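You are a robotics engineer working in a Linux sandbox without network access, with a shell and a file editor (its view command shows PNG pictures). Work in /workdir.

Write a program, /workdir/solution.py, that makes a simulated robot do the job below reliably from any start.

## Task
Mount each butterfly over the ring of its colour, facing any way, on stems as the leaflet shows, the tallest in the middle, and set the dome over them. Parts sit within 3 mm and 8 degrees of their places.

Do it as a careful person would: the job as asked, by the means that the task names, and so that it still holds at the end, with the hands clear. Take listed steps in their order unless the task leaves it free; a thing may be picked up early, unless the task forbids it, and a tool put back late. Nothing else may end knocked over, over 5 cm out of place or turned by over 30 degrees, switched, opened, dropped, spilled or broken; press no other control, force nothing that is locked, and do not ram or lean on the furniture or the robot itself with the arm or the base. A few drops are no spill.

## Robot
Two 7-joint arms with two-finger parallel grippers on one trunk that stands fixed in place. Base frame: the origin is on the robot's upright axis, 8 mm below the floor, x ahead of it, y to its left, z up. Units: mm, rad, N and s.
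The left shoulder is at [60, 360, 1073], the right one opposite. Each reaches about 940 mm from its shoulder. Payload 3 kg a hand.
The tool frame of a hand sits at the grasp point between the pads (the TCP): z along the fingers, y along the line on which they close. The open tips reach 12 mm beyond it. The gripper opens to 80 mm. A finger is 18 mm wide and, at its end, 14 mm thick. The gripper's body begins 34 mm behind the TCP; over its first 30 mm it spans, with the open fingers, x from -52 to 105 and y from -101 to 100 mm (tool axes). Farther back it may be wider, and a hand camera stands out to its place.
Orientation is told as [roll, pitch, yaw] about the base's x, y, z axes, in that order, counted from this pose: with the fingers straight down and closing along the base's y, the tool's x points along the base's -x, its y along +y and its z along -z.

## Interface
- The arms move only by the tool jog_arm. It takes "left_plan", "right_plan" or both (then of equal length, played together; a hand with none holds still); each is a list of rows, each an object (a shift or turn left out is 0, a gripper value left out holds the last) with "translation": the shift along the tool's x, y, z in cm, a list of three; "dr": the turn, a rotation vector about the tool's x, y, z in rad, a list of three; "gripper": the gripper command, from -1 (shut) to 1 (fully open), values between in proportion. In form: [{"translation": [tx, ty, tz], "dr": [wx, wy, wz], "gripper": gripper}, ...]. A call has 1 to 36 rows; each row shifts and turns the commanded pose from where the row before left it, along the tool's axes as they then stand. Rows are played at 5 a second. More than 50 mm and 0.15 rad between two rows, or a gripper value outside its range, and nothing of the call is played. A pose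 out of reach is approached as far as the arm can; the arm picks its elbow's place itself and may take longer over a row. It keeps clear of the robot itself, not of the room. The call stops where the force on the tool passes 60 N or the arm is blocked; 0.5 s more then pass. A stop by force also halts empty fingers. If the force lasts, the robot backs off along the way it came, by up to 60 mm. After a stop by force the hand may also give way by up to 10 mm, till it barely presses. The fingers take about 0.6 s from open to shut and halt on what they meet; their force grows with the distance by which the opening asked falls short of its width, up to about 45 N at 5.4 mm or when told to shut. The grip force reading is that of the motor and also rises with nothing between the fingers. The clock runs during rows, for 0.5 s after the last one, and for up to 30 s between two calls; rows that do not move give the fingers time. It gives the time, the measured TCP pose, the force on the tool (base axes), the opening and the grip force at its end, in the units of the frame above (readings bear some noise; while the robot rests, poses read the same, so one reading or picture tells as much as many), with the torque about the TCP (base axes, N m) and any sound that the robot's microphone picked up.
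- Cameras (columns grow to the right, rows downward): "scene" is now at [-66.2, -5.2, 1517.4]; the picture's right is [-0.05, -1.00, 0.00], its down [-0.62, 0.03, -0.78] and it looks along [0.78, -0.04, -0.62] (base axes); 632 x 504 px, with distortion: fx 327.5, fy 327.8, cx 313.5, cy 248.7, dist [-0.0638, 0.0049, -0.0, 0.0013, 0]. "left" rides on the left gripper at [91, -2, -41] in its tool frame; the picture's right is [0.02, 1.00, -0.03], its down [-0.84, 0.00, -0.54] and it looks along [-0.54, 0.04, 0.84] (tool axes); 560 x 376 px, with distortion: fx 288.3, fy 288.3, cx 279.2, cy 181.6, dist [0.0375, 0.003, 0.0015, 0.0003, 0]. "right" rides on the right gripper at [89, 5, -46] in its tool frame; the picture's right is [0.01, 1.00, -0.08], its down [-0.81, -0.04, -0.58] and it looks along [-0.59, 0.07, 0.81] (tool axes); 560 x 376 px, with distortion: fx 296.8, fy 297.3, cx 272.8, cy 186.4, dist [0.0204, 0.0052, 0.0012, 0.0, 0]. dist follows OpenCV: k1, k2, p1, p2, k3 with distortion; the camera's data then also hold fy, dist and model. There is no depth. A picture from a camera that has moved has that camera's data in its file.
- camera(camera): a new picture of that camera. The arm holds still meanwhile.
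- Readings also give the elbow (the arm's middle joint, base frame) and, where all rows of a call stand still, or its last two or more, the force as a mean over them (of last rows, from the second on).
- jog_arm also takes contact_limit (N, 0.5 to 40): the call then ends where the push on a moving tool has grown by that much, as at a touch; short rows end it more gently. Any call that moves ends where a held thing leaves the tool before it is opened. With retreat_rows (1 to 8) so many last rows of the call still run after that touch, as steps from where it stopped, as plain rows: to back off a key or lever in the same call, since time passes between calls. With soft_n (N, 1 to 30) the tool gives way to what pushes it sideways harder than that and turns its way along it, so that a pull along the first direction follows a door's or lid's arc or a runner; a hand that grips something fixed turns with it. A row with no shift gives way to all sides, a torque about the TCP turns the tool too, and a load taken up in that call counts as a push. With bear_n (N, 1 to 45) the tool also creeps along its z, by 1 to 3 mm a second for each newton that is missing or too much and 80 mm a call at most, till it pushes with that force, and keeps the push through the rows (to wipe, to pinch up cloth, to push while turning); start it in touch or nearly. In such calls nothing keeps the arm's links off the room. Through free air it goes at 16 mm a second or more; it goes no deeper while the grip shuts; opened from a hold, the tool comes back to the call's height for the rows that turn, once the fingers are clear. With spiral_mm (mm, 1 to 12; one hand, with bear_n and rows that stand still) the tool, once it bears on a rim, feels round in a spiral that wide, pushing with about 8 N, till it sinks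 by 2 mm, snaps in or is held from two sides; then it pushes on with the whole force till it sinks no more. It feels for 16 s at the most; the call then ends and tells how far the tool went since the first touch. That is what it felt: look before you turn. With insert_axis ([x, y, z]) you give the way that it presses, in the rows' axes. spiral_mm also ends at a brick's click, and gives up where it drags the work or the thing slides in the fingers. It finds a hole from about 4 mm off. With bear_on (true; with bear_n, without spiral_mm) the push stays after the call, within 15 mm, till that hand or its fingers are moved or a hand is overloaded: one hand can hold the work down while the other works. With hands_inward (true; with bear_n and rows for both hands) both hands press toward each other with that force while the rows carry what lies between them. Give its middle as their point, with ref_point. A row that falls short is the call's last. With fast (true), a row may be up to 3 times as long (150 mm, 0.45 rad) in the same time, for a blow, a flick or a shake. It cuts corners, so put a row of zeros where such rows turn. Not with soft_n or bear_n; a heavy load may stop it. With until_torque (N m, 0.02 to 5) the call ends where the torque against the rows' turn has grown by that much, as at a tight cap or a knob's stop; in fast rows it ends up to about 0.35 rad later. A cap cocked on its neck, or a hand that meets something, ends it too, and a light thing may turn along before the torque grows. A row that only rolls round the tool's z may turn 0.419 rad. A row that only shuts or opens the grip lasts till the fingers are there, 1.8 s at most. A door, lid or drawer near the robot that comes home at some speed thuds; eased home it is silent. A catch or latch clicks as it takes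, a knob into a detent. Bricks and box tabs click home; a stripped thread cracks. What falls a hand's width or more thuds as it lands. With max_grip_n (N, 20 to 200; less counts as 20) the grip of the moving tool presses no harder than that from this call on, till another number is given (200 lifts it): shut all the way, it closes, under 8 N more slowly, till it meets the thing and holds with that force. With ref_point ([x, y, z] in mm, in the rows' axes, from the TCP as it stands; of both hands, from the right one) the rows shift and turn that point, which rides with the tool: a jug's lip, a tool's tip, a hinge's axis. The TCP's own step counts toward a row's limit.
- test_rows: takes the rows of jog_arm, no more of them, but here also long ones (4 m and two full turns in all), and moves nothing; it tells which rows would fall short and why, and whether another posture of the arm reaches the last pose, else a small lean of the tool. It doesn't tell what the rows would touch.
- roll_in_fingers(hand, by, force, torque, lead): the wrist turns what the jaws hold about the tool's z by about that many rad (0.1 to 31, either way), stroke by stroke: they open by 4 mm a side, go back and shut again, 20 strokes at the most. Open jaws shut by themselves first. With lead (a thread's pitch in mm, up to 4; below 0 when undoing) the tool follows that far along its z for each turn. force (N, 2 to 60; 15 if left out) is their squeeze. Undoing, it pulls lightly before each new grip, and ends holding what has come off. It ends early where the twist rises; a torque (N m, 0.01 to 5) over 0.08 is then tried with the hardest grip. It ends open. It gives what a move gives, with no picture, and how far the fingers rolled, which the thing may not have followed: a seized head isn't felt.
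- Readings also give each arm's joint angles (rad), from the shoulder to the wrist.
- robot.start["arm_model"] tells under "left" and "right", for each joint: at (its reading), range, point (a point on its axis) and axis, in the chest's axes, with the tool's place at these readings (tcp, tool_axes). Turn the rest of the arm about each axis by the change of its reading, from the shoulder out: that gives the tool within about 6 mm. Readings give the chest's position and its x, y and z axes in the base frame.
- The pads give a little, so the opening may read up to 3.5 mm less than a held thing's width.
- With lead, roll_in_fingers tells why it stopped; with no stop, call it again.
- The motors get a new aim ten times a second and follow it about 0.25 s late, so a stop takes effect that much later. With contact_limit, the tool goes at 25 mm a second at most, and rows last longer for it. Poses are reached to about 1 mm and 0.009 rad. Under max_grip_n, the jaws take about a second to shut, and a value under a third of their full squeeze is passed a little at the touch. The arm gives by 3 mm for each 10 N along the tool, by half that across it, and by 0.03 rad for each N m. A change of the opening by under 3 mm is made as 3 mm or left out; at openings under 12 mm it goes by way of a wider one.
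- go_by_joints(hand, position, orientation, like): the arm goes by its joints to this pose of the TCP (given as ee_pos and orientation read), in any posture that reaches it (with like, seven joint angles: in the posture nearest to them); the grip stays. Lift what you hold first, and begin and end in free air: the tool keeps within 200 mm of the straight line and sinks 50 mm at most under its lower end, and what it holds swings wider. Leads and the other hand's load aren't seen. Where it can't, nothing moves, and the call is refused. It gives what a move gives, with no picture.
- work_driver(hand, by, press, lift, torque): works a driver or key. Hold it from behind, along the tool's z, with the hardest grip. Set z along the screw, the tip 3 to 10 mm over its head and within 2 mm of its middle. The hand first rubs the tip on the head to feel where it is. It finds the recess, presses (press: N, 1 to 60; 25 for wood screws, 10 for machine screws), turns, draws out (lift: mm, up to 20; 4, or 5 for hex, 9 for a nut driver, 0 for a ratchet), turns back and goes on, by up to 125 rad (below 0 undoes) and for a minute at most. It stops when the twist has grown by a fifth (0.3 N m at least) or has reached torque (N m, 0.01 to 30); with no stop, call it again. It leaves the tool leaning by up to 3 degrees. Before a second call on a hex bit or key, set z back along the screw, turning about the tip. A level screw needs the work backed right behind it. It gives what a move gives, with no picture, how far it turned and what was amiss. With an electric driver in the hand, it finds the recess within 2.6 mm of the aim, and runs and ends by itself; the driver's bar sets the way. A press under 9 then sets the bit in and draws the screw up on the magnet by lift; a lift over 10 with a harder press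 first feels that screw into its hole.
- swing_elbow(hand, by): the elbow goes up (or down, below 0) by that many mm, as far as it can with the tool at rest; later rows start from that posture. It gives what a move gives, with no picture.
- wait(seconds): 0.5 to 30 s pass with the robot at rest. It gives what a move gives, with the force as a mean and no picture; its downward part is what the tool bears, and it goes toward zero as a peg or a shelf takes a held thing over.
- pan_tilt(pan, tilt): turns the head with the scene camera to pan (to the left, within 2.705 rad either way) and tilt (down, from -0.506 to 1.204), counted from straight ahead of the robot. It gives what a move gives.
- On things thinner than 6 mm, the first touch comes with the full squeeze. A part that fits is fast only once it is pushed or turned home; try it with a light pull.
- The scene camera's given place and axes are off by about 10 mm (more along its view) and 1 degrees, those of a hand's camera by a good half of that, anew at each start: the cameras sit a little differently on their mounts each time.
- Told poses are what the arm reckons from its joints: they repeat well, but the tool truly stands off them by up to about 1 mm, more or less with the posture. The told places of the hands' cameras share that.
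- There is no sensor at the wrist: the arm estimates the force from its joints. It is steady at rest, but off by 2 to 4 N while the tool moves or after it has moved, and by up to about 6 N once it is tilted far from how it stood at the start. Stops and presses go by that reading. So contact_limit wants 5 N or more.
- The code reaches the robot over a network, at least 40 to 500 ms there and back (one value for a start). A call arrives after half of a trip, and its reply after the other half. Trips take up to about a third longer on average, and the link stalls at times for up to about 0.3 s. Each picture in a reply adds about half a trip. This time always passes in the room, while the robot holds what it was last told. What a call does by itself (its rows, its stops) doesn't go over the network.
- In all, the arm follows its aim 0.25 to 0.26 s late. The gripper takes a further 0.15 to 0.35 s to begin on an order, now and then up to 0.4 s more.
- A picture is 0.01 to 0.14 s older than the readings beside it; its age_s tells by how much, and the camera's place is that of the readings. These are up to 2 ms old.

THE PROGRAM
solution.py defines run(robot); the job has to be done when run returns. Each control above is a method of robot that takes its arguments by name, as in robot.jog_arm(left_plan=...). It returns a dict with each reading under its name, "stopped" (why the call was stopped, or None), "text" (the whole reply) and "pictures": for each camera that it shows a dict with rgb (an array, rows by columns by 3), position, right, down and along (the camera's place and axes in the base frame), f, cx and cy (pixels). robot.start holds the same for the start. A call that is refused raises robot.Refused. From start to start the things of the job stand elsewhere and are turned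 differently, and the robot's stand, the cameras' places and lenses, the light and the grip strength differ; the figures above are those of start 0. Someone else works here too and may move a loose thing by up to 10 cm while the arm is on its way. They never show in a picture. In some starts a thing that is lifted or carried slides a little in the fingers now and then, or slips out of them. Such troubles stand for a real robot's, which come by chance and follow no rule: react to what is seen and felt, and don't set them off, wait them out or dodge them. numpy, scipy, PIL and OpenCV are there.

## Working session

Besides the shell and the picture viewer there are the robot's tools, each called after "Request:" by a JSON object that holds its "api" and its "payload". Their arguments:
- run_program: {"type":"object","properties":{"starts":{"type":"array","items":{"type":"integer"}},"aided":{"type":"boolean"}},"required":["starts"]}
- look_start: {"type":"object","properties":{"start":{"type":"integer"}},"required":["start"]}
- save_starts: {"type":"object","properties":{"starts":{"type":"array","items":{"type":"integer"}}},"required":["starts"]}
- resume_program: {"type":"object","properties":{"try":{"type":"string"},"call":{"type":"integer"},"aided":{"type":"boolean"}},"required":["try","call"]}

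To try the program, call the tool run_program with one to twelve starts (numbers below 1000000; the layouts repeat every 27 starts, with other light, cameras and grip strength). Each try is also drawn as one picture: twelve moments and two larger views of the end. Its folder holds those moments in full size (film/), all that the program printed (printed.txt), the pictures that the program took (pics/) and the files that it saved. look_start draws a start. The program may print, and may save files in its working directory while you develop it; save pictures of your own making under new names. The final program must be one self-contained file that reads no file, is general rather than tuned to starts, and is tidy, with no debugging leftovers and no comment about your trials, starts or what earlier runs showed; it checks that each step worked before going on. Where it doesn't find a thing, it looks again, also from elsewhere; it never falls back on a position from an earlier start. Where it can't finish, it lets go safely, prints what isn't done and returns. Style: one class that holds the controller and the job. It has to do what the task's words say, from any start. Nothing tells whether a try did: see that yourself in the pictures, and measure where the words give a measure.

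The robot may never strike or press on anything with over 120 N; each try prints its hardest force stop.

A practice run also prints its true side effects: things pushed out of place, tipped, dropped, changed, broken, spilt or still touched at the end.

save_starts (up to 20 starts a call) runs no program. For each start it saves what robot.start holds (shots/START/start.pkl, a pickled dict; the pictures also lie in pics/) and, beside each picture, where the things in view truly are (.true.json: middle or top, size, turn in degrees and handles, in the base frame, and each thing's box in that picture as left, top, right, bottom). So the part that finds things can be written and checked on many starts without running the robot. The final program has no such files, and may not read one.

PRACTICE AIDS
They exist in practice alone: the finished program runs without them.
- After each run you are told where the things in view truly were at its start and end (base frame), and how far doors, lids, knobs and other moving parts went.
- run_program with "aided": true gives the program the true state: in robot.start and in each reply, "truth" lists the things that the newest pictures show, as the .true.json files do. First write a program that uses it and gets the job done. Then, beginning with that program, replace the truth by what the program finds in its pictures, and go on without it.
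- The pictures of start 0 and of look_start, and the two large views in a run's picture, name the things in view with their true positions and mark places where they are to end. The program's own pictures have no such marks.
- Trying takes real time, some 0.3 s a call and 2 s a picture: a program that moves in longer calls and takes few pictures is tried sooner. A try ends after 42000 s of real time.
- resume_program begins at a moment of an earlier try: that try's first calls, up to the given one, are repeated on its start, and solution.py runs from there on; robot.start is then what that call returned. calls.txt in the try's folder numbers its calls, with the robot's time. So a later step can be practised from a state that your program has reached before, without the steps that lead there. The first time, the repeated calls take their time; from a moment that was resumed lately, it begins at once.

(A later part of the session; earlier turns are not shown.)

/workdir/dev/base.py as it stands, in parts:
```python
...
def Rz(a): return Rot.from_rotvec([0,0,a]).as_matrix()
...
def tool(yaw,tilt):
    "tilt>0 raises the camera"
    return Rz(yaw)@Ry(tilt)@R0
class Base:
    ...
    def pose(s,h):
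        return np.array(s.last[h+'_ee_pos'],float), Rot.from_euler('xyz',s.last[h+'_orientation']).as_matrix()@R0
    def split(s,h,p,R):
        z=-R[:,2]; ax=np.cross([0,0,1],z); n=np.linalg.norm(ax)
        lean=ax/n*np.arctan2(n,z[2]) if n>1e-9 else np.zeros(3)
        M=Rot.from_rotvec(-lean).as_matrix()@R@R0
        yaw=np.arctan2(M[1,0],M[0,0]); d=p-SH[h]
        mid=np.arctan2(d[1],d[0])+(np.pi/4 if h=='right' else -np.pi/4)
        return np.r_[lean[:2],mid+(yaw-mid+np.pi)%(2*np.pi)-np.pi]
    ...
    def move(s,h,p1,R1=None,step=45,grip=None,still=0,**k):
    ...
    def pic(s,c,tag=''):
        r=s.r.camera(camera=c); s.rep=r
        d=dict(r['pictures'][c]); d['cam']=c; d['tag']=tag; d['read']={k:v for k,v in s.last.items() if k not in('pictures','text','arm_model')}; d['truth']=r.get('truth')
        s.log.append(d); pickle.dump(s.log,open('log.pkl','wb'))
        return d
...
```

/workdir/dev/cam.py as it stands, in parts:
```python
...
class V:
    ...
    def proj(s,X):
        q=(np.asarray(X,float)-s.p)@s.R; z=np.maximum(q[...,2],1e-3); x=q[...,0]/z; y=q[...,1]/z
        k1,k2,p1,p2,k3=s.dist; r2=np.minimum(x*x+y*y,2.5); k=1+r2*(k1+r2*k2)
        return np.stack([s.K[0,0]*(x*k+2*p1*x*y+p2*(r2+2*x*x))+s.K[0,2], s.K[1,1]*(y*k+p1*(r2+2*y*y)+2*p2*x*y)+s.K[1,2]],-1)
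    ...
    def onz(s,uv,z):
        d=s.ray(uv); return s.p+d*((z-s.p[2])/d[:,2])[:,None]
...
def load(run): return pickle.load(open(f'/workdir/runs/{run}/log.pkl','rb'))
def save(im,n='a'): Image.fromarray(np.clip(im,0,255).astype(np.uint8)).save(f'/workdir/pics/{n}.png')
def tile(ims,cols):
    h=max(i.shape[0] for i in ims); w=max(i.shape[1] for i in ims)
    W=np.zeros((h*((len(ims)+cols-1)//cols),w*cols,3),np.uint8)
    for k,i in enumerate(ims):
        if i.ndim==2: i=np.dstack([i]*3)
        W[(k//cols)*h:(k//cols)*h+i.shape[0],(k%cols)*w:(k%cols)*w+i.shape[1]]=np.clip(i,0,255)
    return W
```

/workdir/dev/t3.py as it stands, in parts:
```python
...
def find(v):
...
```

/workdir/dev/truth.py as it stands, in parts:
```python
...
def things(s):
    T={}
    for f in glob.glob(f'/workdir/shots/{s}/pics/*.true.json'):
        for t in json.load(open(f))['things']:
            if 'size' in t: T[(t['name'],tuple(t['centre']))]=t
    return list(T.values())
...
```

Request:
{"api": "run_program", "payload": {"starts": [0,1,3,7,15,23], "aided": true}}

```text
start 0: the program crashed; ended at 4 s after 2 calls; force stops 0; side effects: none; picture: runs/010_start0/film.png
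truly, at the start (base frame, mm): tall brass stem middle [842.0, -231.0, 882.0], turned 95.0 degrees; enamel butterfly middle [770.0, -218.0, 859.0], turned -91.0 degrees; medium brass stem middle [808.0, -377.0, 869.0], turned 175.0 degrees; enamel butterfly middle [692.0, -242.0, 859.0], turned -94.0 degrees; short brass stem middle [672.0, -72.0, 847.0], turned 117.0 degrees; enamel butterfly middle [721.0, -90.0, 859.0], turned -105.0 degrees; medium brass stem middle [850.0, -190.0, 871.0], turned -5.0 degrees; enamel butterfly middle [755.0, -294.0, 859.0], turned -111.0 degrees; short brass stem middle [868.0, -367.0, 847.0], turned -119.0 degrees; enamel butterfly middle [785.0, -142.0, 859.0], turned -89.0 degrees; medium brass stem middle [785.0, -99.0, 869.0], turned -72.0 degrees; enamel butterfly middle [706.0, -165.0, 859.0], turned -107.0 degrees; short brass stem middle [834.0, -271.0, 860.0], turned -80.0 degrees; enamel butterfly middle [677.0, -318.0, 859.0], turned -97.0 degrees; display dome middle [830.0, 368.0, 907.0], turned 88.0 degrees
truly, at the end (base frame, mm): tall brass stem middle [842.0, -231.0, 882.0], turned 95.0 degrees; enamel butterfly middle [770.0, -218.0, 859.0], turned -91.0 degrees; medium brass stem middle [808.0, -377.0, 869.0], turned 175.0 degrees; enamel butterfly middle [692.0, -242.0, 859.0], turned -94.0 degrees; short brass stem middle [672.0, -72.0, 847.0], turned 117.0 degrees; enamel butterfly middle [721.0, -90.0, 859.0], turned -105.0 degrees; medium brass stem middle [850.0, -190.0, 871.0], turned -5.0 degrees; enamel butterfly middle [755.0, -294.0, 859.0], turned -111.0 degrees; short brass stem middle [868.0, -367.0, 847.0], turned -119.0 degrees; enamel butterfly middle [785.0, -142.0, 859.0], turned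 -89.0 degrees; medium brass stem middle [785.0, -99.0, 869.0], turned -72.0 degrees; enamel butterfly middle [706.0, -165.0, 859.0], turned -107.0 degrees; short brass stem middle [834.0, -271.0, 860.0], turned -80.0 degrees; enamel butterfly middle [677.0, -318.0, 859.0], turned -97.0 degrees; display dome middle [830.0, 368.0, 907.0], turned 88.0 degrees
Traceback (most recent call last):
  File "solution.py", line 12, in run
    T=[t for t in d['truth'] if 'plinth' in t['name']][0]
      ~~~~~~~~~~~~~~~~~~~~~~~~~~~~~~~~~~~~~~~~~~~~~~~~^^^
IndexError: list index out of range

start 1: the program crashed; ended at 4 s after 2 calls; force stops 0; side effects: none; picture: runs/010_start1/film.png
truly, at the start (base frame, mm): tall brass stem middle [785.0, 275.0, 874.0], turned -74.0 degrees; enamel butterfly middle [787.0, -42.0, 851.0], turned -87.0 degrees; medium brass stem middle [823.0, -261.0, 864.0], turned -100.0 degrees; enamel butterfly middle [772.0, -120.0, 851.0], turned -97.0 degrees; short brass stem middle [881.0, -226.0, 838.0], turned 46.0 degrees; enamel butterfly middle [676.0, -226.0, 851.0], turned -96.0 degrees; medium brass stem middle [855.0, -91.0, 864.0], turned -15.0 degrees; enamel butterfly middle [720.0, 12.0, 851.0], turned -114.0 degrees; short brass stem middle [750.0, -288.0, 838.0], turned 47.0 degrees; enamel butterfly middle [758.0, -200.0, 851.0], turned -115.0 degrees; medium brass stem middle [847.0, -133.0, 864.0], turned -38.0 degrees; enamel butterfly middle [690.0, -146.0, 851.0], turned -102.0 degrees; short brass stem middle [839.0, -176.0, 852.0], turned 59.0 degrees; enamel butterfly middle [705.0, -67.0, 851.0], turned -105.0 degrees; display dome middle [850.0, 462.0, 905.0], turned -46.0 degrees; butterfly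 plinth middle [817.0, 149.0, 843.0], turned -100.0 degrees
truly, at the end (base frame, mm): tall brass stem middle [785.0, 275.0, 874.0], turned -74.0 degrees; enamel butterfly middle [787.0, -42.0, 851.0], turned -87.0 degrees; medium brass stem middle [823.0, -261.0, 864.0], turned -100.0 degrees; enamel butterfly middle [772.0, -120.0, 851.0], turned -97.0 degrees; short brass stem middle [881.0, -226.0, 838.0], turned 46.0 degrees; enamel butterfly middle [676.0, -226.0, 851.0], turned -96.0 degrees; medium brass stem middle [855.0, -91.0, 864.0], turned -15.0 degrees; enamel butterfly middle [720.0, 12.0, 851.0], turned -114.0 degrees; short brass stem middle [750.0, -288.0, 838.0], turned 47.0 degrees; enamel butterfly middle [758.0, -200.0, 851.0], turned -115.0 degrees; medium brass stem middle [847.0, -133.0, 864.0], turned -38.0 degrees; enamel butterfly middle [690.0, -146.0, 851.0], turned -102.0 degrees; short brass stem middle [839.0, -176.0, 852.0], turned 59.0 degrees; enamel butterfly middle [705.0, -67.0, 851.0], turned -105.0 degrees; display dome middle [850.0, 462.0, 905.0], turned -46.0 degrees
Traceback (most recent call last):
  File "solution.py", line 12, in run
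    T=[t for t in d['truth'] if 'plinth' in t['name']][0]
      ~~~~~~~~~~~~~~~~~~~~~~~~~~~~~~~~~~~~~~~~~~~~~~~~^^^
IndexError: list index out of range

start 3: the program crashed; ended at 4 s after 2 calls; force stops 0; side effects: none; picture: runs/010_start3/film.png
truly, at the start (base frame, mm): tall brass stem middle [799.0, -265.0, 876.0], turned -97.0 degrees; enamel butterfly middle [653.0, -208.0, 851.0], turned -102.0 degrees; medium brass stem middle [784.0, -393.0, 864.0], turned 83.0 degrees; enamel butterfly middle [733.0, -177.0, 851.0], turned -84.0 degrees; short brass stem middle [640.0, 143.0, 838.0], turned 136.0 degrees; enamel butterfly middle [663.0, -128.0, 851.0], turned -105.0 degrees; medium brass stem middle [769.0, -157.0, 862.0], turned -179.0 degrees; enamel butterfly middle [634.0, -368.0, 851.0], turned -93.0 degrees; short brass stem middle [732.0, -401.0, 850.0], turned -6.0 degrees; enamel butterfly middle [714.0, -337.0, 851.0], turned -112.0 degrees; medium brass stem middle [794.0, -308.0, 864.0], turned -65.0 degrees; enamel butterfly middle [644.0, -288.0, 851.0], turned -84.0 degrees; short brass stem middle [781.0, -208.0, 850.0], turned -152.0 degrees; enamel butterfly middle [724.0, -257.0, 851.0], turned -87.0 degrees; display dome middle [756.0, 275.0, 905.0], turned -158.0 degrees; butterfly plinth middle [751.0, 15.0, 843.0], turned -97.0 degrees
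truly, at the end (base frame, mm): tall brass stem middle [799.0, -265.0, 876.0], turned -97.0 degrees; enamel butterfly middle [653.0, -208.0, 851.0], turned -102.0 degrees; medium brass stem middle [784.0, -393.0, 864.0], turned 83.0 degrees; enamel butterfly middle [733.0, -177.0, 851.0], turned -84.0 degrees; short brass stem middle [640.0, 143.0, 838.0], turned 136.0 degrees; enamel butterfly middle [663.0, -128.0, 851.0], turned -105.0 degrees; medium brass stem middle [769.0, -157.0, 862.0], turned -179.0 degrees; enamel butterfly middle [634.0, -368.0, 851.0], turned -93.0 degrees; short brass stem middle [732.0, -401.0, 850.0], turned -6.0 degrees; enamel butterfly middle [714.0, -337.0, 851.0], turned -112.0 degrees; medium brass stem middle [794.0, -308.0, 864.0], turned -65.0 degrees; enamel butterfly middle [644.0, -288.0, 851.0], turned -84.0 degrees; short brass stem middle [781.0, -208.0, 850.0], turned -152.0 degrees; enamel butterfly middle [724.0, -257.0, 851.0], turned -87.0 degrees; display dome middle [756.0, 275.0, 905.0], turned -158.0 degrees
Traceback (most recent call last):
  File "solution.py", line 12, in run
    T=[t for t in d['truth'] if 'plinth' in t['name']][0]
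      ~~~~~~~~~~~~~~~~~~~~~~~~~~~~~~~~~~~~~~~~~~~~~~~~^^^
IndexError: list index out of range

start 7: the program crashed; ended at 4 s after 2 calls; force stops 0; side effects: none; picture: runs/010_start7/film.png
truly, at the start (base frame, mm): tall brass stem middle [788.0, 139.0, 865.0], turned -128.0 degrees; enamel butterfly middle [647.0, 200.0, 844.0], turned -82.0 degrees; medium brass stem middle [788.0, 328.0, 854.0], turned -164.0 degrees; enamel butterfly middle [709.0, 252.0, 844.0], turned -64.0 degrees; short brass stem middle [852.0, 13.0, 832.0], turned 35.0 degrees; enamel butterfly middle [631.0, 274.0, 844.0], turned -85.0 degrees; medium brass stem middle [796.0, 194.0, 856.0], turned 138.0 degrees; enamel butterfly middle [726.0, 178.0, 844.0], turned -67.0 degrees; short brass stem middle [822.0, 74.0, 845.0], turned 162.0 degrees; enamel butterfly middle [664.0, 125.0, 844.0], turned -71.0 degrees; medium brass stem middle [762.0, 223.0, 854.0], turned -161.0 degrees; enamel butterfly middle [681.0, 51.0, 844.0], turned -74.0 degrees; short brass stem middle [546.0, 414.0, 832.0], turned 172.0 degrees; enamel butterfly middle [742.0, 103.0, 844.0], turned -91.0 degrees; display dome middle [595.0, 704.0, 895.0], turned 135.0 degrees; butterfly plinth middle [665.0, 430.0, 836.0], turned -77.0 degrees
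truly, at the end (base frame, mm): tall brass stem middle [788.0, 139.0, 865.0], turned -128.0 degrees; enamel butterfly middle [647.0, 200.0, 844.0], turned -82.0 degrees; medium brass stem middle [788.0, 328.0, 854.0], turned -164.0 degrees; enamel butterfly middle [709.0, 252.0, 844.0], turned -64.0 degrees; short brass stem middle [852.0, 13.0, 832.0], turned 35.0 degrees; enamel butterfly middle [631.0, 274.0, 844.0], turned -85.0 degrees; medium brass stem middle [796.0, 194.0, 856.0], turned 138.0 degrees; enamel butterfly middle [726.0, 178.0, 844.0], turned -67.0 degrees; short brass stem middle [822.0, 74.0, 845.0], turned 162.0 degrees; enamel butterfly middle [664.0, 125.0, 844.0], turned -71.0 degrees; medium brass stem middle [762.0, 223.0, 854.0], turned -161.0 degrees; enamel butterfly middle [681.0, 51.0, 844.0], turned -74.0 degrees; short brass stem middle [546.0, 414.0, 832.0], turned 172.0 degrees; enamel butterfly middle [742.0, 103.0, 844.0], turned -91.0 degrees; display dome middle [595.0, 704.0, 895.0], turned 135.0 degrees
Traceback (most recent call last):
  File "solution.py", line 12, in run
    T=[t for t in d['truth'] if 'plinth' in t['name']][0]
      ~~~~~~~~~~~~~~~~~~~~~~~~~~~~~~~~~~~~~~~~~~~~~~~~^^^
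IndexError: list index out of range

start 15: the program crashed; ended at 3 s after 2 calls; force stops 0; side effects: none; picture: runs/010_start15/film.png
truly, at the start (base frame, mm): tall brass stem middle [736.0, -86.0, 867.0], turned -167.0 degrees; enamel butterfly middle [690.0, -175.0, 844.0], turned -101.0 degrees; medium brass stem middle [746.0, -219.0, 855.0], turned -16.0 degrees; enamel butterfly middle [612.0, -139.0, 844.0], turned -70.0 degrees; short brass stem middle [772.0, -274.0, 818.0], turned 14.0 degrees; enamel butterfly middle [681.0, -12.0, 844.0], turned -74.0 degrees; medium brass stem middle [760.0, -44.0, 857.0], turned -87.0 degrees; enamel butterfly middle [686.0, -93.0, 844.0], turned -77.0 degrees; short brass stem middle [571.0, -108.0, 843.0], turned 7.0 degrees; enamel butterfly middle [602.0, 25.0, 844.0], turned -96.0 degrees; medium brass stem middle [765.0, -132.0, 857.0], turned -87.0 degrees; enamel butterfly middle [616.0, -220.0, 844.0], turned -84.0 degrees; short brass stem middle [680.0, -254.0, 843.0], turned -178.0 degrees; enamel butterfly middle [607.0, -57.0, 844.0], turned -92.0 degrees; display dome middle [621.0, 462.0, 899.0], turned -65.0 degrees; butterfly plinth middle [665.0, 183.0, 836.0], turned -87.0 degrees
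truly, at the end (base frame, mm): tall brass stem middle [736.0, -86.0, 867.0], turned -167.0 degrees; enamel butterfly middle [690.0, -175.0, 844.0], turned -101.0 degrees; medium brass stem middle [746.0, -219.0, 855.0], turned -16.0 degrees; enamel butterfly middle [612.0, -139.0, 844.0], turned -70.0 degrees; short brass stem middle [772.0, -274.0, 818.0], turned 14.0 degrees; enamel butterfly middle [681.0, -12.0, 844.0], turned -74.0 degrees; medium brass stem middle [760.0, -44.0, 857.0], turned -87.0 degrees; enamel butterfly middle [686.0, -93.0, 844.0], turned -77.0 degrees; short brass stem middle [571.0, -108.0, 843.0], turned 7.0 degrees; enamel butterfly middle [602.0, 25.0, 844.0], turned -96.0 degrees; medium brass stem middle [765.0, -132.0, 857.0], turned -87.0 degrees; enamel butterfly middle [616.0, -220.0, 844.0], turned -84.0 degrees; short brass stem middle [680.0, -254.0, 843.0], turned -178.0 degrees; enamel butterfly middle [607.0, -57.0, 844.0], turned -92.0 degrees; display dome middle [621.0, 462.0, 899.0], turned -65.0 degrees
Traceback (most recent call last):
  File "solution.py", line 12, in run
    T=[t for t in d['truth'] if 'plinth' in t['name']][0]
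      ~~~~~~~~~~~~~~~~~~~~~~~~~~~~~~~~~~~~~~~~~~~~~~~~^^^
IndexError: list index out of range

start 23: the program crashed; ended at 3 s after 2 calls; force stops 0; side effects: none; picture: runs/010_start23/film.png
truly, at the start (base frame, mm): tall brass stem middle [815.0, -278.0, 866.0], turned 55.0 degrees; enamel butterfly middle [764.0, -152.0, 843.0], turned -87.0 degrees; medium brass stem middle [782.0, -353.0, 853.0], turned 92.0 degrees; enamel butterfly middle [739.0, -302.0, 843.0], turned -114.0 degrees; short brass stem middle [717.0, 157.0, 842.0], turned 64.0 degrees; enamel butterfly middle [662.0, -327.0, 843.0], turned -96.0 degrees; medium brass stem middle [829.0, -198.0, 855.0], turned -120.0 degrees; enamel butterfly middle [752.0, -227.0, 843.0], turned -90.0 degrees; short brass stem middle [905.0, -239.0, 819.0], turned -96.0 degrees; enamel butterfly middle [701.0, -103.0, 843.0], turned -109.0 degrees; medium brass stem middle [798.0, -247.0, 853.0], turned 53.0 degrees; enamel butterfly middle [675.0, -252.0, 843.0], turned -94.0 degrees; short brass stem middle [643.0, -128.0, 831.0], turned -35.0 degrees; enamel butterfly middle [688.0, -178.0, 843.0], turned -105.0 degrees; display dome middle [891.0, 319.0, 891.0], turned -11.0 degrees; butterfly plinth middle [791.0, 27.0, 835.0], turned -100.0 degrees
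truly, at the end (base frame, mm): tall brass stem middle [815.0, -278.0, 866.0], turned 55.0 degrees; enamel butterfly middle [764.0, -152.0, 843.0], turned -87.0 degrees; medium brass stem middle [782.0, -353.0, 853.0], turned 92.0 degrees; enamel butterfly middle [739.0, -302.0, 843.0], turned -114.0 degrees; short brass stem middle [717.0, 157.0, 842.0], turned 64.0 degrees; enamel butterfly middle [662.0, -327.0, 843.0], turned -96.0 degrees; medium brass stem middle [829.0, -198.0, 855.0], turned -120.0 degrees; enamel butterfly middle [752.0, -227.0, 843.0], turned -90.0 degrees; short brass stem middle [905.0, -239.0, 819.0], turned -96.0 degrees; enamel butterfly middle [701.0, -103.0, 843.0], turned -109.0 degrees; medium brass stem middle [798.0, -247.0, 853.0], turned 53.0 degrees; enamel butterfly middle [675.0, -252.0, 843.0], turned -94.0 degrees; short brass stem middle [643.0, -128.0, 831.0], turned -35.0 degrees; enamel butterfly middle [688.0, -178.0, 843.0], turned -105.0 degrees; display dome middle [891.0, 319.0, 891.0], turned -11.0 degrees
Traceback (most recent call last):
  File "solution.py", line 12, in run
    T=[t for t in d['truth'] if 'plinth' in t['name']][0]
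      ~~~~~~~~~~~~~~~~~~~~~~~~~~~~~~~~~~~~~~~~~~~~~~~~^^^
IndexError: list index out of range
```

```bash
cd /workdir; ls -l --time-style=full-iso runs/*/printed.txt | tail -6
```

```text
-rw-r--r-- 1 agent agent  442 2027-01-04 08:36:52.661598024 +0000 runs/010_start0/printed.txt
-rw-r--r-- 1 agent agent  442 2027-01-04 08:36:42.830348902 +0000 runs/010_start1/printed.txt
-rw-r--r-- 1 agent agent  442 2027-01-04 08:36:21.151835556 +0000 runs/010_start15/printed.txt
-rw-r--r-- 1 agent agent  442 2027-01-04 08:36:00.411945762 +0000 runs/010_start23/printed.txt
-rw-r--r-- 1 agent agent  442 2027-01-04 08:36:04.958657924 +0000 runs/010_start3/printed.txt
-rw-r--r-- 1 agent agent  442 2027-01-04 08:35:49.829690183 +0000 runs/010_start7/printed.txt
```

```bash
cd /workdir; cat > solution.py <<'E'
import sys; sys.path.insert(0,'/workdir/dev')
from base import *
from cam import V
src=open('/workdir/dev/t3.py').read().split('for s in range(1,28)')[0]; exec(src)
def run(robot):
    b=Base(robot); b.v=False
    t0=time.time()
    rows={}
    for h,y in (('left',600),('right',-600)):
        p,R=b.pose(h); rows[h]=b.rows(h,p,R,np.array([300,y,1180.]),tool(0,0))
    n=max(map(len,rows.values()))
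    b.last=robot.jog_arm(**{h+'_plan':r+[{}]*(n-len(r)) for h,r in rows.items()})
    d=b.pic('scene','scene')
    st=int(os.getcwd().split('start')[-1])%27
    TT=[t for s in (st,st+27,{2:1001}.get(st,0+st)) for t in things(s) if 'plinth' in t['name']]
    if TT: P=np.array(TT[0]['centre']); P[2]=TT[0]['foot_top_z'][0]; a=np.radians(TT[0]['yaw']+90)
    else:
        v=V(d); f=find(v); P=v.onz(v.proj(np.array(f[2:5])),855)[0]; P[2]=832; a=np.radians(f[5])
    def view(h,rel,head,dip,dist,tag):
        tg=P+Rz(a)@np.array(rel,float); yaw=a+head
        c=tg-dist*np.array([np.cos(yaw)*np.cos(dip),np.sin(yaw)*np.cos(dip),-np.sin(dip)])
        R=tool(yaw,dip-0.98-0.1)
        b.move(h,c-R@np.array([88,0,-44.]),R,still=1); b.pic(h,tag)
    view('left',(0,0,20),-0.1,0.85,380,'high')
    view('left',(0,290,60),0.1,0.95,300,'high')
    view('left',(0,250,60),-0.9,0.95,300,'high')
    view('left',(170,-40,100),0,0.6,280,'leaf')
    view('left',(0,0,20),-1.3,0.95,270,'cal')
    view('left',(0,0,20),0.6,0.8,230,'cal')
    p,R=b.pose('left'); b.move('left',p+[-50,0,100],R)
    b.move('left',[400,600,1180],tool(0,0))
    view('right',(30,-200,0),0.7,0.75,270,'stem')
    view('right',(30,-150,0),0,0.7,270,'stem')
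    view('right',(30,-360,0),0,0.7,270,'stem')
    view('right',(30,-330,0),-0.7,0.75,270,'stem')
    view('right',(0,-350,0),1.57,1.0,270,'stem')
    print(round(time.time()-t0),b.last['clock'])
E
```

```text
(no output)
```

Request:
{"api": "run_program", "payload": {"starts": [0,1,3,7,8,11,15,20,22,23], "aided": true}}

```text
start 0: the program ran to its end; ended at 48 s after 26 calls; force stops 0; side effects: none; picture: runs/011_start0/film.png
truly, at the start (base frame, mm): tall brass stem middle [842.0, -231.0, 882.0], turned 95.0 degrees; enamel butterfly middle [770.0, -218.0, 859.0], turned -91.0 degrees; medium brass stem middle [808.0, -377.0, 869.0], turned 175.0 degrees; enamel butterfly middle [692.0, -242.0, 859.0], turned -94.0 degrees; short brass stem middle [672.0, -72.0, 847.0], turned 117.0 degrees; enamel butterfly middle [721.0, -90.0, 859.0], turned -105.0 degrees; medium brass stem middle [850.0, -190.0, 871.0], turned -5.0 degrees; enamel butterfly middle [755.0, -294.0, 859.0], turned -111.0 degrees; short brass stem middle [868.0, -367.0, 847.0], turned -119.0 degrees; enamel butterfly middle [785.0, -142.0, 859.0], turned -89.0 degrees; medium brass stem middle [785.0, -99.0, 869.0], turned -72.0 degrees; enamel butterfly middle [706.0, -165.0, 859.0], turned -107.0 degrees; short brass stem middle [834.0, -271.0, 860.0], turned -80.0 degrees; enamel butterfly middle [677.0, -318.0, 859.0], turned -97.0 degrees; display dome middle [830.0, 368.0, 907.0], turned 88.0 degrees
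truly, at the end (base frame, mm): tall brass stem middle [842.0, -231.0, 882.0], turned 95.0 degrees; enamel butterfly middle [770.0, -218.0, 859.0], turned -91.0 degrees; medium brass stem middle [808.0, -377.0, 869.0], turned 175.0 degrees; enamel butterfly middle [692.0, -242.0, 859.0], turned -94.0 degrees; short brass stem middle [672.0, -72.0, 847.0], turned 117.0 degrees; enamel butterfly middle [721.0, -90.0, 859.0], turned -105.0 degrees; medium brass stem middle [850.0, -190.0, 871.0], turned -5.0 degrees; enamel butterfly middle [755.0, -294.0, 859.0], turned -111.0 degrees; short brass stem middle [868.0, -367.0, 847.0], turned -119.0 degrees; enamel butterfly middle [785.0, -142.0, 859.0], turned -89.0 degrees; medium brass stem middle [785.0, -99.0, 869.0], turned -72.0 degrees; enamel butterfly middle [706.0, -165.0, 859.0], turned -107.0 degrees; short brass stem middle [834.0, -271.0, 860.0], turned -80.0 degrees; enamel butterfly middle [677.0, -318.0, 859.0], turned -97.0 degrees; display dome middle [830.0, 368.0, 907.0], turned 88.0 degrees; curling wand middle [919.0, -516.0, 847.0], turned -101.0 degrees
truly, parts that move: roller drawer slides from 0 (shut) to 240 (open) mm: 0 at the start, 0 to 0 on the way, 0 at the end; curling wand switch turns from 0 (shut) to 50 (open) degrees: -0 at the start, -0 to -0 on the way, -0 at the end
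40 47.9

start 1: the program ran to its end; ended at 57 s after 26 calls; force stops 0; side effects: none; picture: runs/011_start1/film.png
truly, at the start (base frame, mm): tall brass stem middle [785.0, 275.0, 874.0], turned -74.0 degrees; enamel butterfly middle [787.0, -42.0, 851.0], turned -87.0 degrees; medium brass stem middle [823.0, -261.0, 864.0], turned -100.0 degrees; enamel butterfly middle [772.0, -120.0, 851.0], turned -97.0 degrees; short brass stem middle [881.0, -226.0, 838.0], turned 46.0 degrees; enamel butterfly middle [676.0, -226.0, 851.0], turned -96.0 degrees; medium brass stem middle [855.0, -91.0, 864.0], turned -15.0 degrees; enamel butterfly middle [720.0, 12.0, 851.0], turned -114.0 degrees; short brass stem middle [750.0, -288.0, 838.0], turned 47.0 degrees; enamel butterfly middle [758.0, -200.0, 851.0], turned -115.0 degrees; medium brass stem middle [847.0, -133.0, 864.0], turned -38.0 degrees; enamel butterfly middle [690.0, -146.0, 851.0], turned -102.0 degrees; short brass stem middle [839.0, -176.0, 852.0], turned 59.0 degrees; enamel butterfly middle [705.0, -67.0, 851.0], turned -105.0 degrees; display dome middle [850.0, 462.0, 905.0], turned -46.0 degrees; butterfly plinth middle [817.0, 149.0, 843.0], turned -100.0 degrees
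truly, at the end (base frame, mm): tall brass stem middle [785.0, 275.0, 874.0], turned -74.0 degrees; enamel butterfly middle [787.0, -42.0, 851.0], turned -87.0 degrees; medium brass stem middle [823.0, -261.0, 864.0], turned -100.0 degrees; enamel butterfly middle [772.0, -120.0, 851.0], turned -97.0 degrees; short brass stem middle [881.0, -226.0, 838.0], turned 46.0 degrees; enamel butterfly middle [676.0, -226.0, 851.0], turned -96.0 degrees; medium brass stem middle [855.0, -91.0, 864.0], turned -15.0 degrees; enamel butterfly middle [720.0, 12.0, 851.0], turned -114.0 degrees; short brass stem middle [750.0, -288.0, 838.0], turned 47.0 degrees; enamel butterfly middle [758.0, -200.0, 851.0], turned -115.0 degrees; medium brass stem middle [847.0, -133.0, 864.0], turned -38.0 degrees; enamel butterfly middle [690.0, -146.0, 851.0], turned -102.0 degrees; short brass stem middle [839.0, -176.0, 852.0], turned 59.0 degrees; enamel butterfly middle [705.0, -67.0, 851.0], turned -105.0 degrees; display dome middle [850.0, 462.0, 905.0], turned -46.0 degrees; curling wand switch middle [939.0, -310.0, 864.0], turned to -0.0 degrees (shut 0.0, open 50.0)
truly, parts that move: roller drawer slides from 0 (shut) to 240 (open) mm: 0 at the start, 0 to 0 on the way, 0 at the end; curling wand switch turns from 0 (shut) to 50 (open) degrees: -0 at the start, -0 to -0 on the way, -0 at the end
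45 56.3

start 3: the program ran to its end; ended at 55 s after 26 calls; force stops 0; side effects: none; picture: runs/011_start3/film.png
truly, at the start (base frame, mm): tall brass stem middle [799.0, -265.0, 876.0], turned -97.0 degrees; enamel butterfly middle [653.0, -208.0, 851.0], turned -102.0 degrees; medium brass stem middle [784.0, -393.0, 864.0], turned 83.0 degrees; enamel butterfly middle [733.0, -177.0, 851.0], turned -84.0 degrees; short brass stem middle [640.0, 143.0, 838.0], turned 136.0 degrees; enamel butterfly middle [663.0, -128.0, 851.0], turned -105.0 degrees; medium brass stem middle [769.0, -157.0, 862.0], turned -179.0 degrees; enamel butterfly middle [634.0, -368.0, 851.0], turned -93.0 degrees; short brass stem middle [732.0, -401.0, 850.0], turned -6.0 degrees; enamel butterfly middle [714.0, -337.0, 851.0], turned -112.0 degrees; medium brass stem middle [794.0, -308.0, 864.0], turned -65.0 degrees; enamel butterfly middle [644.0, -288.0, 851.0], turned -84.0 degrees; short brass stem middle [781.0, -208.0, 850.0], turned -152.0 degrees; enamel butterfly middle [724.0, -257.0, 851.0], turned -87.0 degrees; display dome middle [756.0, 275.0, 905.0], turned -158.0 degrees; butterfly plinth middle [751.0, 15.0, 843.0], turned -97.0 degrees
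truly, at the end (base frame, mm): tall brass stem middle [799.0, -265.0, 876.0], turned -97.0 degrees; enamel butterfly middle [653.0, -208.0, 851.0], turned -102.0 degrees; medium brass stem middle [784.0, -393.0, 864.0], turned 83.0 degrees; enamel butterfly middle [733.0, -177.0, 851.0], turned -84.0 degrees; short brass stem middle [640.0, 143.0, 838.0], turned 136.0 degrees; enamel butterfly middle [663.0, -128.0, 851.0], turned -105.0 degrees; medium brass stem middle [769.0, -157.0, 862.0], turned -179.0 degrees; enamel butterfly middle [634.0, -368.0, 851.0], turned -93.0 degrees; short brass stem middle [732.0, -401.0, 850.0], turned -6.0 degrees; enamel butterfly middle [714.0, -337.0, 851.0], turned -112.0 degrees; medium brass stem middle [794.0, -308.0, 864.0], turned -65.0 degrees; enamel butterfly middle [644.0, -288.0, 851.0], turned -84.0 degrees; short brass stem middle [781.0, -208.0, 850.0], turned -152.0 degrees; enamel butterfly middle [724.0, -257.0, 851.0], turned -87.0 degrees; display dome middle [756.0, 275.0, 905.0], turned -158.0 degrees; curling wand middle [895.0, -535.0, 838.0], turned -97.0 degrees
truly, parts that move: roller drawer slides from 0 (shut) to 240 (open) mm: 0 at the start, 0 to 0 on the way, 0 at the end; curling wand switch turns from 0 (shut) to 50 (open) degrees: -0 at the start, -0 to -0 on the way, -0 at the end
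45 54.5

start 7: the program ran to its end; ended at 45 s after 26 calls; force stops 0; side effects: none; picture: runs/011_start7/film.png
truly, at the start (base frame, mm): tall brass stem middle [788.0, 139.0, 865.0], turned -128.0 degrees; enamel butterfly middle [647.0, 200.0, 844.0], turned -82.0 degrees; medium brass stem middle [788.0, 328.0, 854.0], turned -164.0 degrees; enamel butterfly middle [709.0, 252.0, 844.0], turned -64.0 degrees; short brass stem middle [852.0, 13.0, 832.0], turned 35.0 degrees; enamel butterfly middle [631.0, 274.0, 844.0], turned -85.0 degrees; medium brass stem middle [796.0, 194.0, 856.0], turned 138.0 degrees; enamel butterfly middle [726.0, 178.0, 844.0], turned -67.0 degrees; short brass stem middle [822.0, 74.0, 845.0], turned 162.0 degrees; enamel butterfly middle [664.0, 125.0, 844.0], turned -71.0 degrees; medium brass stem middle [762.0, 223.0, 854.0], turned -161.0 degrees; enamel butterfly middle [681.0, 51.0, 844.0], turned -74.0 degrees; short brass stem middle [546.0, 414.0, 832.0], turned 172.0 degrees; enamel butterfly middle [742.0, 103.0, 844.0], turned -91.0 degrees; display dome middle [595.0, 704.0, 895.0], turned 135.0 degrees; butterfly plinth middle [665.0, 430.0, 836.0], turned -77.0 degrees
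truly, at the end (base frame, mm): tall brass stem middle [788.0, 139.0, 865.0], turned -128.0 degrees; enamel butterfly middle [647.0, 200.0, 844.0], turned -82.0 degrees; medium brass stem middle [788.0, 328.0, 854.0], turned -164.0 degrees; enamel butterfly middle [709.0, 252.0, 844.0], turned -64.0 degrees; short brass stem middle [852.0, 13.0, 832.0], turned 35.0 degrees; enamel butterfly middle [631.0, 274.0, 844.0], turned -85.0 degrees; medium brass stem middle [796.0, 194.0, 856.0], turned 138.0 degrees; enamel butterfly middle [726.0, 178.0, 844.0], turned -67.0 degrees; short brass stem middle [822.0, 74.0, 845.0], turned 162.0 degrees; enamel butterfly middle [664.0, 125.0, 844.0], turned -71.0 degrees; medium brass stem middle [762.0, 223.0, 854.0], turned -161.0 degrees; enamel butterfly middle [681.0, 51.0, 844.0], turned -74.0 degrees; short brass stem middle [546.0, 414.0, 832.0], turned 172.0 degrees; enamel butterfly middle [742.0, 103.0, 844.0], turned -91.0 degrees; display dome middle [595.0, 704.0, 895.0], turned 135.0 degrees; curling wand middle [982.0, -39.0, 832.0], turned -77.0 degrees
truly, parts that move: roller drawer slides from 0 (shut) to 240 (open) mm: 0 at the start, 0 to 0 on the way, 0 at the end; curling wand switch turns from 0 (shut) to 50 (open) degrees: -0 at the start, -0 to -0 on the way, -0 at the end
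39 44.3

start 8: the program ran to its end; ended at 43 s after 26 calls; force stops 0; side effects: none; picture: runs/011_start8/film.png
truly, at the start (base frame, mm): tall brass stem middle [738.0, -159.0, 869.0], turned -93.0 degrees; enamel butterfly middle [663.0, -156.0, 844.0], turned -83.0 degrees; medium brass stem middle [709.0, -279.0, 855.0], turned -82.0 degrees; enamel butterfly middle [589.0, -111.0, 844.0], turned -98.0 degrees; short brass stem middle [532.0, -209.0, 832.0], turned 96.0 degrees; enamel butterfly middle [594.0, -31.0, 844.0], turned -101.0 degrees; medium brass stem middle [741.0, -116.0, 857.0], turned -93.0 degrees; enamel butterfly middle [667.0, -76.0, 844.0], turned -80.0 degrees; short brass stem middle [547.0, -172.0, 843.0], turned -176.0 degrees; enamel butterfly middle [658.0, -236.0, 844.0], turned -108.0 degrees; medium brass stem middle [736.0, -202.0, 857.0], turned -93.0 degrees; enamel butterfly middle [581.0, -272.0, 844.0], turned -90.0 degrees; short brass stem middle [687.0, -299.0, 843.0], turned -158.0 degrees; enamel butterfly middle [585.0, -192.0, 844.0], turned -86.0 degrees; display dome middle [648.0, 407.0, 898.0], turned -83.0 degrees; rose face cloth middle [643.0, -550.0, 815.0], its own corners [[746.0, -691.0, 815.0], [784.0, -455.0, 815.0], [546.0, -414.0, 815.0], [507.0, -650.0, 815.0]], 100% lying open
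truly, at the end (base frame, mm): tall brass stem middle [738.0, -159.0, 869.0], turned -93.0 degrees; enamel butterfly middle [663.0, -156.0, 844.0], turned -83.0 degrees; medium brass stem middle [709.0, -279.0, 855.0], turned -82.0 degrees; enamel butterfly middle [589.0, -111.0, 844.0], turned -98.0 degrees; short brass stem middle [532.0, -209.0, 832.0], turned 96.0 degrees; enamel butterfly middle [594.0, -31.0, 844.0], turned -101.0 degrees; medium brass stem middle [741.0, -116.0, 857.0], turned -93.0 degrees; enamel butterfly middle [667.0, -76.0, 844.0], turned -80.0 degrees; short brass stem middle [547.0, -172.0, 843.0], turned -176.0 degrees; enamel butterfly middle [658.0, -236.0, 844.0], turned -108.0 degrees; medium brass stem middle [736.0, -202.0, 857.0], turned -93.0 degrees; enamel butterfly middle [581.0, -272.0, 844.0], turned -90.0 degrees; short brass stem middle [687.0, -299.0, 843.0], turned -158.0 degrees; enamel butterfly middle [585.0, -192.0, 844.0], turned -86.0 degrees; display dome middle [648.0, 407.0, 898.0], turned -83.0 degrees; curling wand switch middle [852.0, -323.0, 857.0], turned to -0.0 degrees (shut 0.0, open 50.0)
truly, parts that move: roller drawer slides from 0 (shut) to 240 (open) mm: 0 at the start, 0 to 0 on the way, 0 at the end; curling wand switch turns from 0 (shut) to 50 (open) degrees: -0 at the start, -0 to -0 on the way, -0 at the end
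38 43.0

start 11: the program ran to its end; ended at 44 s after 26 calls; force stops 0; side effects: none; picture: runs/011_start11/film.png
truly, at the start (base frame, mm): tall brass stem middle [718.0, 12.0, 878.0], turned -10.0 degrees; enamel butterfly middle [699.0, -138.0, 855.0], turned -86.0 degrees; medium brass stem middle [761.0, -276.0, 868.0], turned -96.0 degrees; enamel butterfly middle [635.0, -9.0, 855.0], turned -100.0 degrees; short brass stem middle [779.0, -102.0, 857.0], turned 133.0 degrees; enamel butterfly middle [707.0, -58.0, 855.0], turned -83.0 degrees; medium brass stem middle [775.0, -145.0, 868.0], turned -163.0 degrees; enamel butterfly middle [618.0, -171.0, 855.0], turned -95.0 degrees; short brass stem middle [594.0, -8.0, 855.0], turned -164.0 degrees; enamel butterfly middle [690.0, -220.0, 855.0], turned -111.0 degrees; medium brass stem middle [770.0, -189.0, 868.0], turned -96.0 degrees; enamel butterfly middle [610.0, -252.0, 855.0], turned -93.0 degrees; short brass stem middle [752.0, -96.0, 855.0], turned 29.0 degrees; enamel butterfly middle [627.0, -90.0, 855.0], turned -101.0 degrees; display dome middle [814.0, 444.0, 907.0], turned -15.0 degrees; butterfly plinth middle [722.0, 137.0, 847.0], turned -96.0 degrees
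truly, at the end (base frame, mm): tall brass stem middle [718.0, 12.0, 878.0], turned -10.0 degrees; enamel butterfly middle [699.0, -138.0, 855.0], turned -86.0 degrees; medium brass stem middle [761.0, -276.0, 868.0], turned -96.0 degrees; enamel butterfly middle [635.0, -9.0, 855.0], turned -100.0 degrees; short brass stem middle [779.0, -102.0, 857.0], turned 133.0 degrees; enamel butterfly middle [707.0, -58.0, 855.0], turned -83.0 degrees; medium brass stem middle [775.0, -145.0, 868.0], turned -163.0 degrees; enamel butterfly middle [618.0, -171.0, 855.0], turned -95.0 degrees; short brass stem middle [594.0, -8.0, 855.0], turned -164.0 degrees; enamel butterfly middle [690.0, -220.0, 855.0], turned -111.0 degrees; medium brass stem middle [770.0, -189.0, 868.0], turned -96.0 degrees; enamel butterfly middle [610.0, -252.0, 855.0], turned -93.0 degrees; short brass stem middle [752.0, -96.0, 855.0], turned 29.0 degrees; enamel butterfly middle [627.0, -90.0, 855.0], turned -101.0 degrees; display dome middle [814.0, 444.0, 907.0], turned -15.0 degrees; curling wand middle [875.0, -411.0, 842.0], turned -96.0 degrees
truly, parts that move: roller drawer slides from 0 (shut) to 240 (open) mm: 43.2 at the start, 43.2 to 43.2 on the way, 43.2 at the end; curling wand switch turns from 0 (shut) to 50 (open) degrees: -0 at the start, -0 to -0 on the way, -0 at the end
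37 44.1

start 15: the program ran to its end; ended at 50 s after 26 calls; force stops 0; side effects: none; picture: runs/011_start15/film.png
truly, at the start (base frame, mm): tall brass stem middle [736.0, -86.0, 867.0], turned -167.0 degrees; enamel butterfly middle [690.0, -175.0, 844.0], turned -101.0 degrees; medium brass stem middle [746.0, -219.0, 855.0], turned -16.0 degrees; enamel butterfly middle [612.0, -139.0, 844.0], turned -70.0 degrees; short brass stem middle [772.0, -274.0, 818.0], turned 14.0 degrees; enamel butterfly middle [681.0, -12.0, 844.0], turned -74.0 degrees; medium brass stem middle [760.0, -44.0, 857.0], turned -87.0 degrees; enamel butterfly middle [686.0, -93.0, 844.0], turned -77.0 degrees; short brass stem middle [571.0, -108.0, 843.0], turned 7.0 degrees; enamel butterfly middle [602.0, 25.0, 844.0], turned -96.0 degrees; medium brass stem middle [765.0, -132.0, 857.0], turned -87.0 degrees; enamel butterfly middle [616.0, -220.0, 844.0], turned -84.0 degrees; short brass stem middle [680.0, -254.0, 843.0], turned -178.0 degrees; enamel butterfly middle [607.0, -57.0, 844.0], turned -92.0 degrees; display dome middle [621.0, 462.0, 899.0], turned -65.0 degrees; butterfly plinth middle [665.0, 183.0, 836.0], turned -87.0 degrees
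truly, at the end (base frame, mm): tall brass stem middle [736.0, -86.0, 867.0], turned -167.0 degrees; enamel butterfly middle [690.0, -175.0, 844.0], turned -101.0 degrees; medium brass stem middle [746.0, -219.0, 855.0], turned -16.0 degrees; enamel butterfly middle [612.0, -139.0, 844.0], turned -70.0 degrees; short brass stem middle [772.0, -274.0, 818.0], turned 14.0 degrees; enamel butterfly middle [681.0, -12.0, 844.0], turned -74.0 degrees; medium brass stem middle [760.0, -44.0, 857.0], turned -87.0 degrees; enamel butterfly middle [686.0, -93.0, 844.0], turned -77.0 degrees; short brass stem middle [571.0, -108.0, 843.0], turned 7.0 degrees; enamel butterfly middle [602.0, 25.0, 844.0], turned -96.0 degrees; medium brass stem middle [765.0, -132.0, 857.0], turned -87.0 degrees; enamel butterfly middle [616.0, -220.0, 844.0], turned -84.0 degrees; short brass stem middle [680.0, -254.0, 843.0], turned -178.0 degrees; enamel butterfly middle [607.0, -57.0, 844.0], turned -92.0 degrees; display dome middle [621.0, 462.0, 899.0], turned -65.0 degrees; curling wand middle [903.0, -334.0, 830.0], turned -87.0 degrees
truly, parts that move: roller drawer slides from 0 (shut) to 240 (open) mm: 33.1 at the start, 33.1 to 33.1 on the way, 33.1 at the end; curling wand switch turns from 0 (shut) to 50 (open) degrees: -0 at the start, -0 to -0 on the way, -0 at the end
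40 49.4

start 20: the program ran to its end; ended at 49 s after 26 calls; force stops 0; side effects: none; picture: runs/011_start20/film.png
truly, at the start (base frame, mm): tall brass stem middle [755.0, 36.0, 882.0], turned 128.0 degrees; enamel butterfly middle [606.0, 150.0, 858.0], turned -97.0 degrees; medium brass stem middle [757.0, -90.0, 870.0], turned -89.0 degrees; enamel butterfly middle [610.0, -84.0, 858.0], turned -85.0 degrees; short brass stem middle [733.0, 0.0, 857.0], turned 19.0 degrees; enamel butterfly middle [681.0, 34.0, 858.0], turned -79.0 degrees; medium brass stem middle [621.0, 429.0, 868.0], turned 88.0 degrees; enamel butterfly middle [680.0, 112.0, 858.0], turned -76.0 degrees; short brass stem middle [666.0, -142.0, 846.0], turned 10.0 degrees; enamel butterfly middle [607.0, 72.0, 858.0], turned -95.0 degrees; medium brass stem middle [754.0, 78.0, 870.0], turned -130.0 degrees; enamel butterfly middle [609.0, -6.0, 858.0], turned -83.0 degrees; short brass stem middle [633.0, -158.0, 846.0], turned -17.0 degrees; enamel butterfly middle [683.0, -44.0, 858.0], turned -103.0 degrees; display dome middle [670.0, 589.0, 910.0], turned -74.0 degrees; butterfly plinth middle [673.0, 299.0, 850.0], turned -89.0 degrees
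truly, at the end (base frame, mm): tall brass stem middle [755.0, 36.0, 882.0], turned 128.0 degrees; enamel butterfly middle [606.0, 150.0, 858.0], turned -97.0 degrees; medium brass stem middle [757.0, -90.0, 870.0], turned -89.0 degrees; enamel butterfly middle [610.0, -84.0, 858.0], turned -85.0 degrees; short brass stem middle [733.0, 0.0, 857.0], turned 19.0 degrees; enamel butterfly middle [681.0, 34.0, 858.0], turned -79.0 degrees; medium brass stem middle [621.0, 429.0, 868.0], turned 88.0 degrees; enamel butterfly middle [680.0, 112.0, 858.0], turned -76.0 degrees; short brass stem middle [666.0, -142.0, 846.0], turned 10.0 degrees; enamel butterfly middle [607.0, 72.0, 858.0], turned -95.0 degrees; medium brass stem middle [754.0, 78.0, 870.0], turned -130.0 degrees; enamel butterfly middle [609.0, -6.0, 858.0], turned -83.0 degrees; short brass stem middle [633.0, -158.0, 846.0], turned -17.0 degrees; enamel butterfly middle [683.0, -44.0, 858.0], turned -103.0 degrees; display dome middle [670.0, 589.0, 910.0], turned -74.0 degrees; curling wand switch middle [882.0, -126.0, 871.0], turned to -0.0 degrees (shut 0.0, open 50.0)
truly, parts that move: roller drawer slides from 0 (shut) to 240 (open) mm: 0 at the start, 0 to 0 on the way, 0 at the end; curling wand switch turns from 0 (shut) to 50 (open) degrees: -0 at the start, -0 to -0 on the way, -0 at the end
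39 48.2

start 22: the program ran to its end; ended at 43 s after 26 calls; force stops 0; side effects: none; picture: runs/011_start22/film.png
truly, at the start (base frame, mm): tall brass stem middle [731.0, -250.0, 885.0], turned 124.0 degrees; enamel butterfly middle [581.0, -218.0, 860.0], turned -101.0 degrees; medium brass stem middle [690.0, -420.0, 873.0], turned -104.0 degrees; enamel butterfly middle [600.0, -139.0, 860.0], turned -112.0 degrees; short brass stem middle [663.0, -145.0, 859.0], turned 10.0 degrees; enamel butterfly middle [562.0, -297.0, 860.0], turned -97.0 degrees; medium brass stem middle [721.0, -292.0, 873.0], turned -74.0 degrees; enamel butterfly middle [627.0, -355.0, 860.0], turned -118.0 degrees; short brass stem middle [489.0, -426.0, 847.0], turned -60.0 degrees; enamel butterfly middle [646.0, -275.0, 860.0], turned -93.0 degrees; medium brass stem middle [710.0, -335.0, 873.0], turned -43.0 degrees; enamel butterfly middle [665.0, -196.0, 860.0], turned -92.0 degrees; short brass stem middle [765.0, -311.0, 847.0], turned 153.0 degrees; enamel butterfly middle [543.0, -376.0, 860.0], turned -88.0 degrees; display dome middle [726.0, 304.0, 913.0], turned 12.0 degrees; butterfly plinth middle [706.0, -6.0, 852.0], turned -104.0 degrees
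truly, at the end (base frame, mm): tall brass stem middle [731.0, -250.0, 885.0], turned 124.0 degrees; enamel butterfly middle [581.0, -218.0, 860.0], turned -101.0 degrees; medium brass stem middle [690.0, -420.0, 873.0], turned -104.0 degrees; enamel butterfly middle [600.0, -139.0, 860.0], turned -112.0 degrees; short brass stem middle [663.0, -145.0, 859.0], turned 10.0 degrees; enamel butterfly middle [562.0, -297.0, 860.0], turned -97.0 degrees; medium brass stem middle [721.0, -292.0, 873.0], turned -74.0 degrees; enamel butterfly middle [627.0, -355.0, 860.0], turned -118.0 degrees; short brass stem middle [489.0, -426.0, 847.0], turned -60.0 degrees; enamel butterfly middle [646.0, -275.0, 860.0], turned -93.0 degrees; medium brass stem middle [710.0, -335.0, 873.0], turned -43.0 degrees; enamel butterfly middle [665.0, -196.0, 860.0], turned -92.0 degrees; short brass stem middle [765.0, -311.0, 847.0], turned 153.0 degrees; enamel butterfly middle [543.0, -376.0, 860.0], turned -88.0 degrees; display dome middle [726.0, 304.0, 913.0], turned 12.0 degrees; curling wand switch middle [802.0, -471.0, 872.0], turned to -0.0 degrees (shut 0.0, open 50.0)
truly, parts that move: roller drawer slides from 0 (shut) to 240 (open) mm: 36.6 at the start, 36.6 to 36.6 on the way, 36.6 at the end; curling wand switch turns from 0 (shut) to 50 (open) degrees: -0 at the start, -0 to -0 on the way, -0 at the end
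37 43.0

start 23: the program ran to its end; ended at 48 s after 26 calls; force stops 0; side effects: none; picture: runs/011_start23/film.png
truly, at the start (base frame, mm): tall brass stem middle [815.0, -278.0, 866.0], turned 55.0 degrees; enamel butterfly middle [764.0, -152.0, 843.0], turned -87.0 degrees; medium brass stem middle [782.0, -353.0, 853.0], turned 92.0 degrees; enamel butterfly middle [739.0, -302.0, 843.0], turned -114.0 degrees; short brass stem middle [717.0, 157.0, 842.0], turned 64.0 degrees; enamel butterfly middle [662.0, -327.0, 843.0], turned -96.0 degrees; medium brass stem middle [829.0, -198.0, 855.0], turned -120.0 degrees; enamel butterfly middle [752.0, -227.0, 843.0], turned -90.0 degrees; short brass stem middle [905.0, -239.0, 819.0], turned -96.0 degrees; enamel butterfly middle [701.0, -103.0, 843.0], turned -109.0 degrees; medium brass stem middle [798.0, -247.0, 853.0], turned 53.0 degrees; enamel butterfly middle [675.0, -252.0, 843.0], turned -94.0 degrees; short brass stem middle [643.0, -128.0, 831.0], turned -35.0 degrees; enamel butterfly middle [688.0, -178.0, 843.0], turned -105.0 degrees; display dome middle [891.0, 319.0, 891.0], turned -11.0 degrees; butterfly plinth middle [791.0, 27.0, 835.0], turned -100.0 degrees
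truly, at the end (base frame, mm): tall brass stem middle [815.0, -278.0, 866.0], turned 55.0 degrees; enamel butterfly middle [764.0, -152.0, 843.0], turned -87.0 degrees; medium brass stem middle [782.0, -353.0, 853.0], turned 92.0 degrees; enamel butterfly middle [739.0, -302.0, 843.0], turned -114.0 degrees; short brass stem middle [717.0, 157.0, 842.0], turned 64.0 degrees; enamel butterfly middle [662.0, -327.0, 843.0], turned -96.0 degrees; medium brass stem middle [829.0, -198.0, 855.0], turned -120.0 degrees; enamel butterfly middle [752.0, -227.0, 843.0], turned -90.0 degrees; short brass stem middle [905.0, -239.0, 819.0], turned -96.0 degrees; enamel butterfly middle [701.0, -103.0, 843.0], turned -109.0 degrees; medium brass stem middle [798.0, -247.0, 853.0], turned 53.0 degrees; enamel butterfly middle [675.0, -252.0, 843.0], turned -94.0 degrees; short brass stem middle [643.0, -128.0, 831.0], turned -35.0 degrees; enamel butterfly middle [688.0, -178.0, 843.0], turned -105.0 degrees; display dome middle [891.0, 319.0, 891.0], turned -11.0 degrees; curling wand middle [906.0, -527.0, 832.0], turned -100.0 degrees
truly, parts that move: roller drawer slides from 0 (shut) to 240 (open) mm: 0 at the start, 0 to 0 on the way, 0 at the end; curling wand switch turns from 0 (shut) to 50 (open) degrees: -0 at the start, -0 to -0 on the way, -0 at the end
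39 47.8
```

```bash
cd /workdir; ls -l --time-style=full-iso runs/*/printed.txt | tail -10 | cut -c40-; cd dev; python3 -c "
from cam import *
import glob
out=[]
for f in sorted(glob.glob('../runs/011_*')):
    L=load(f.split('/')[-1]); out+=[d['rgb'][::-1,::-1] for d in L if d['tag']=='leaf']
save(tile(out[:9],3))"
```

```text
4 08:40:08.649730945 +0000 runs/011_start0/printed.txt
4 08:38:49.429104002 +0000 runs/011_start1/printed.txt
4 08:39:31.180932691 +0000 runs/011_start11/printed.txt
4 08:40:22.836934870 +0000 runs/011_start15/printed.txt
4 08:40:58.150373811 +0000 runs/011_start20/printed.txt
4 08:39:59.356933880 +0000 runs/011_start22/printed.txt
4 08:40:22.261845841 +0000 runs/011_start23/printed.txt
4 08:39:19.204932186 +0000 runs/011_start3/printed.txt
4 08:38:23.360929831 +0000 runs/011_start7/printed.txt
4 08:39:12.716037678 +0000 runs/011_start8/printed.txt
```

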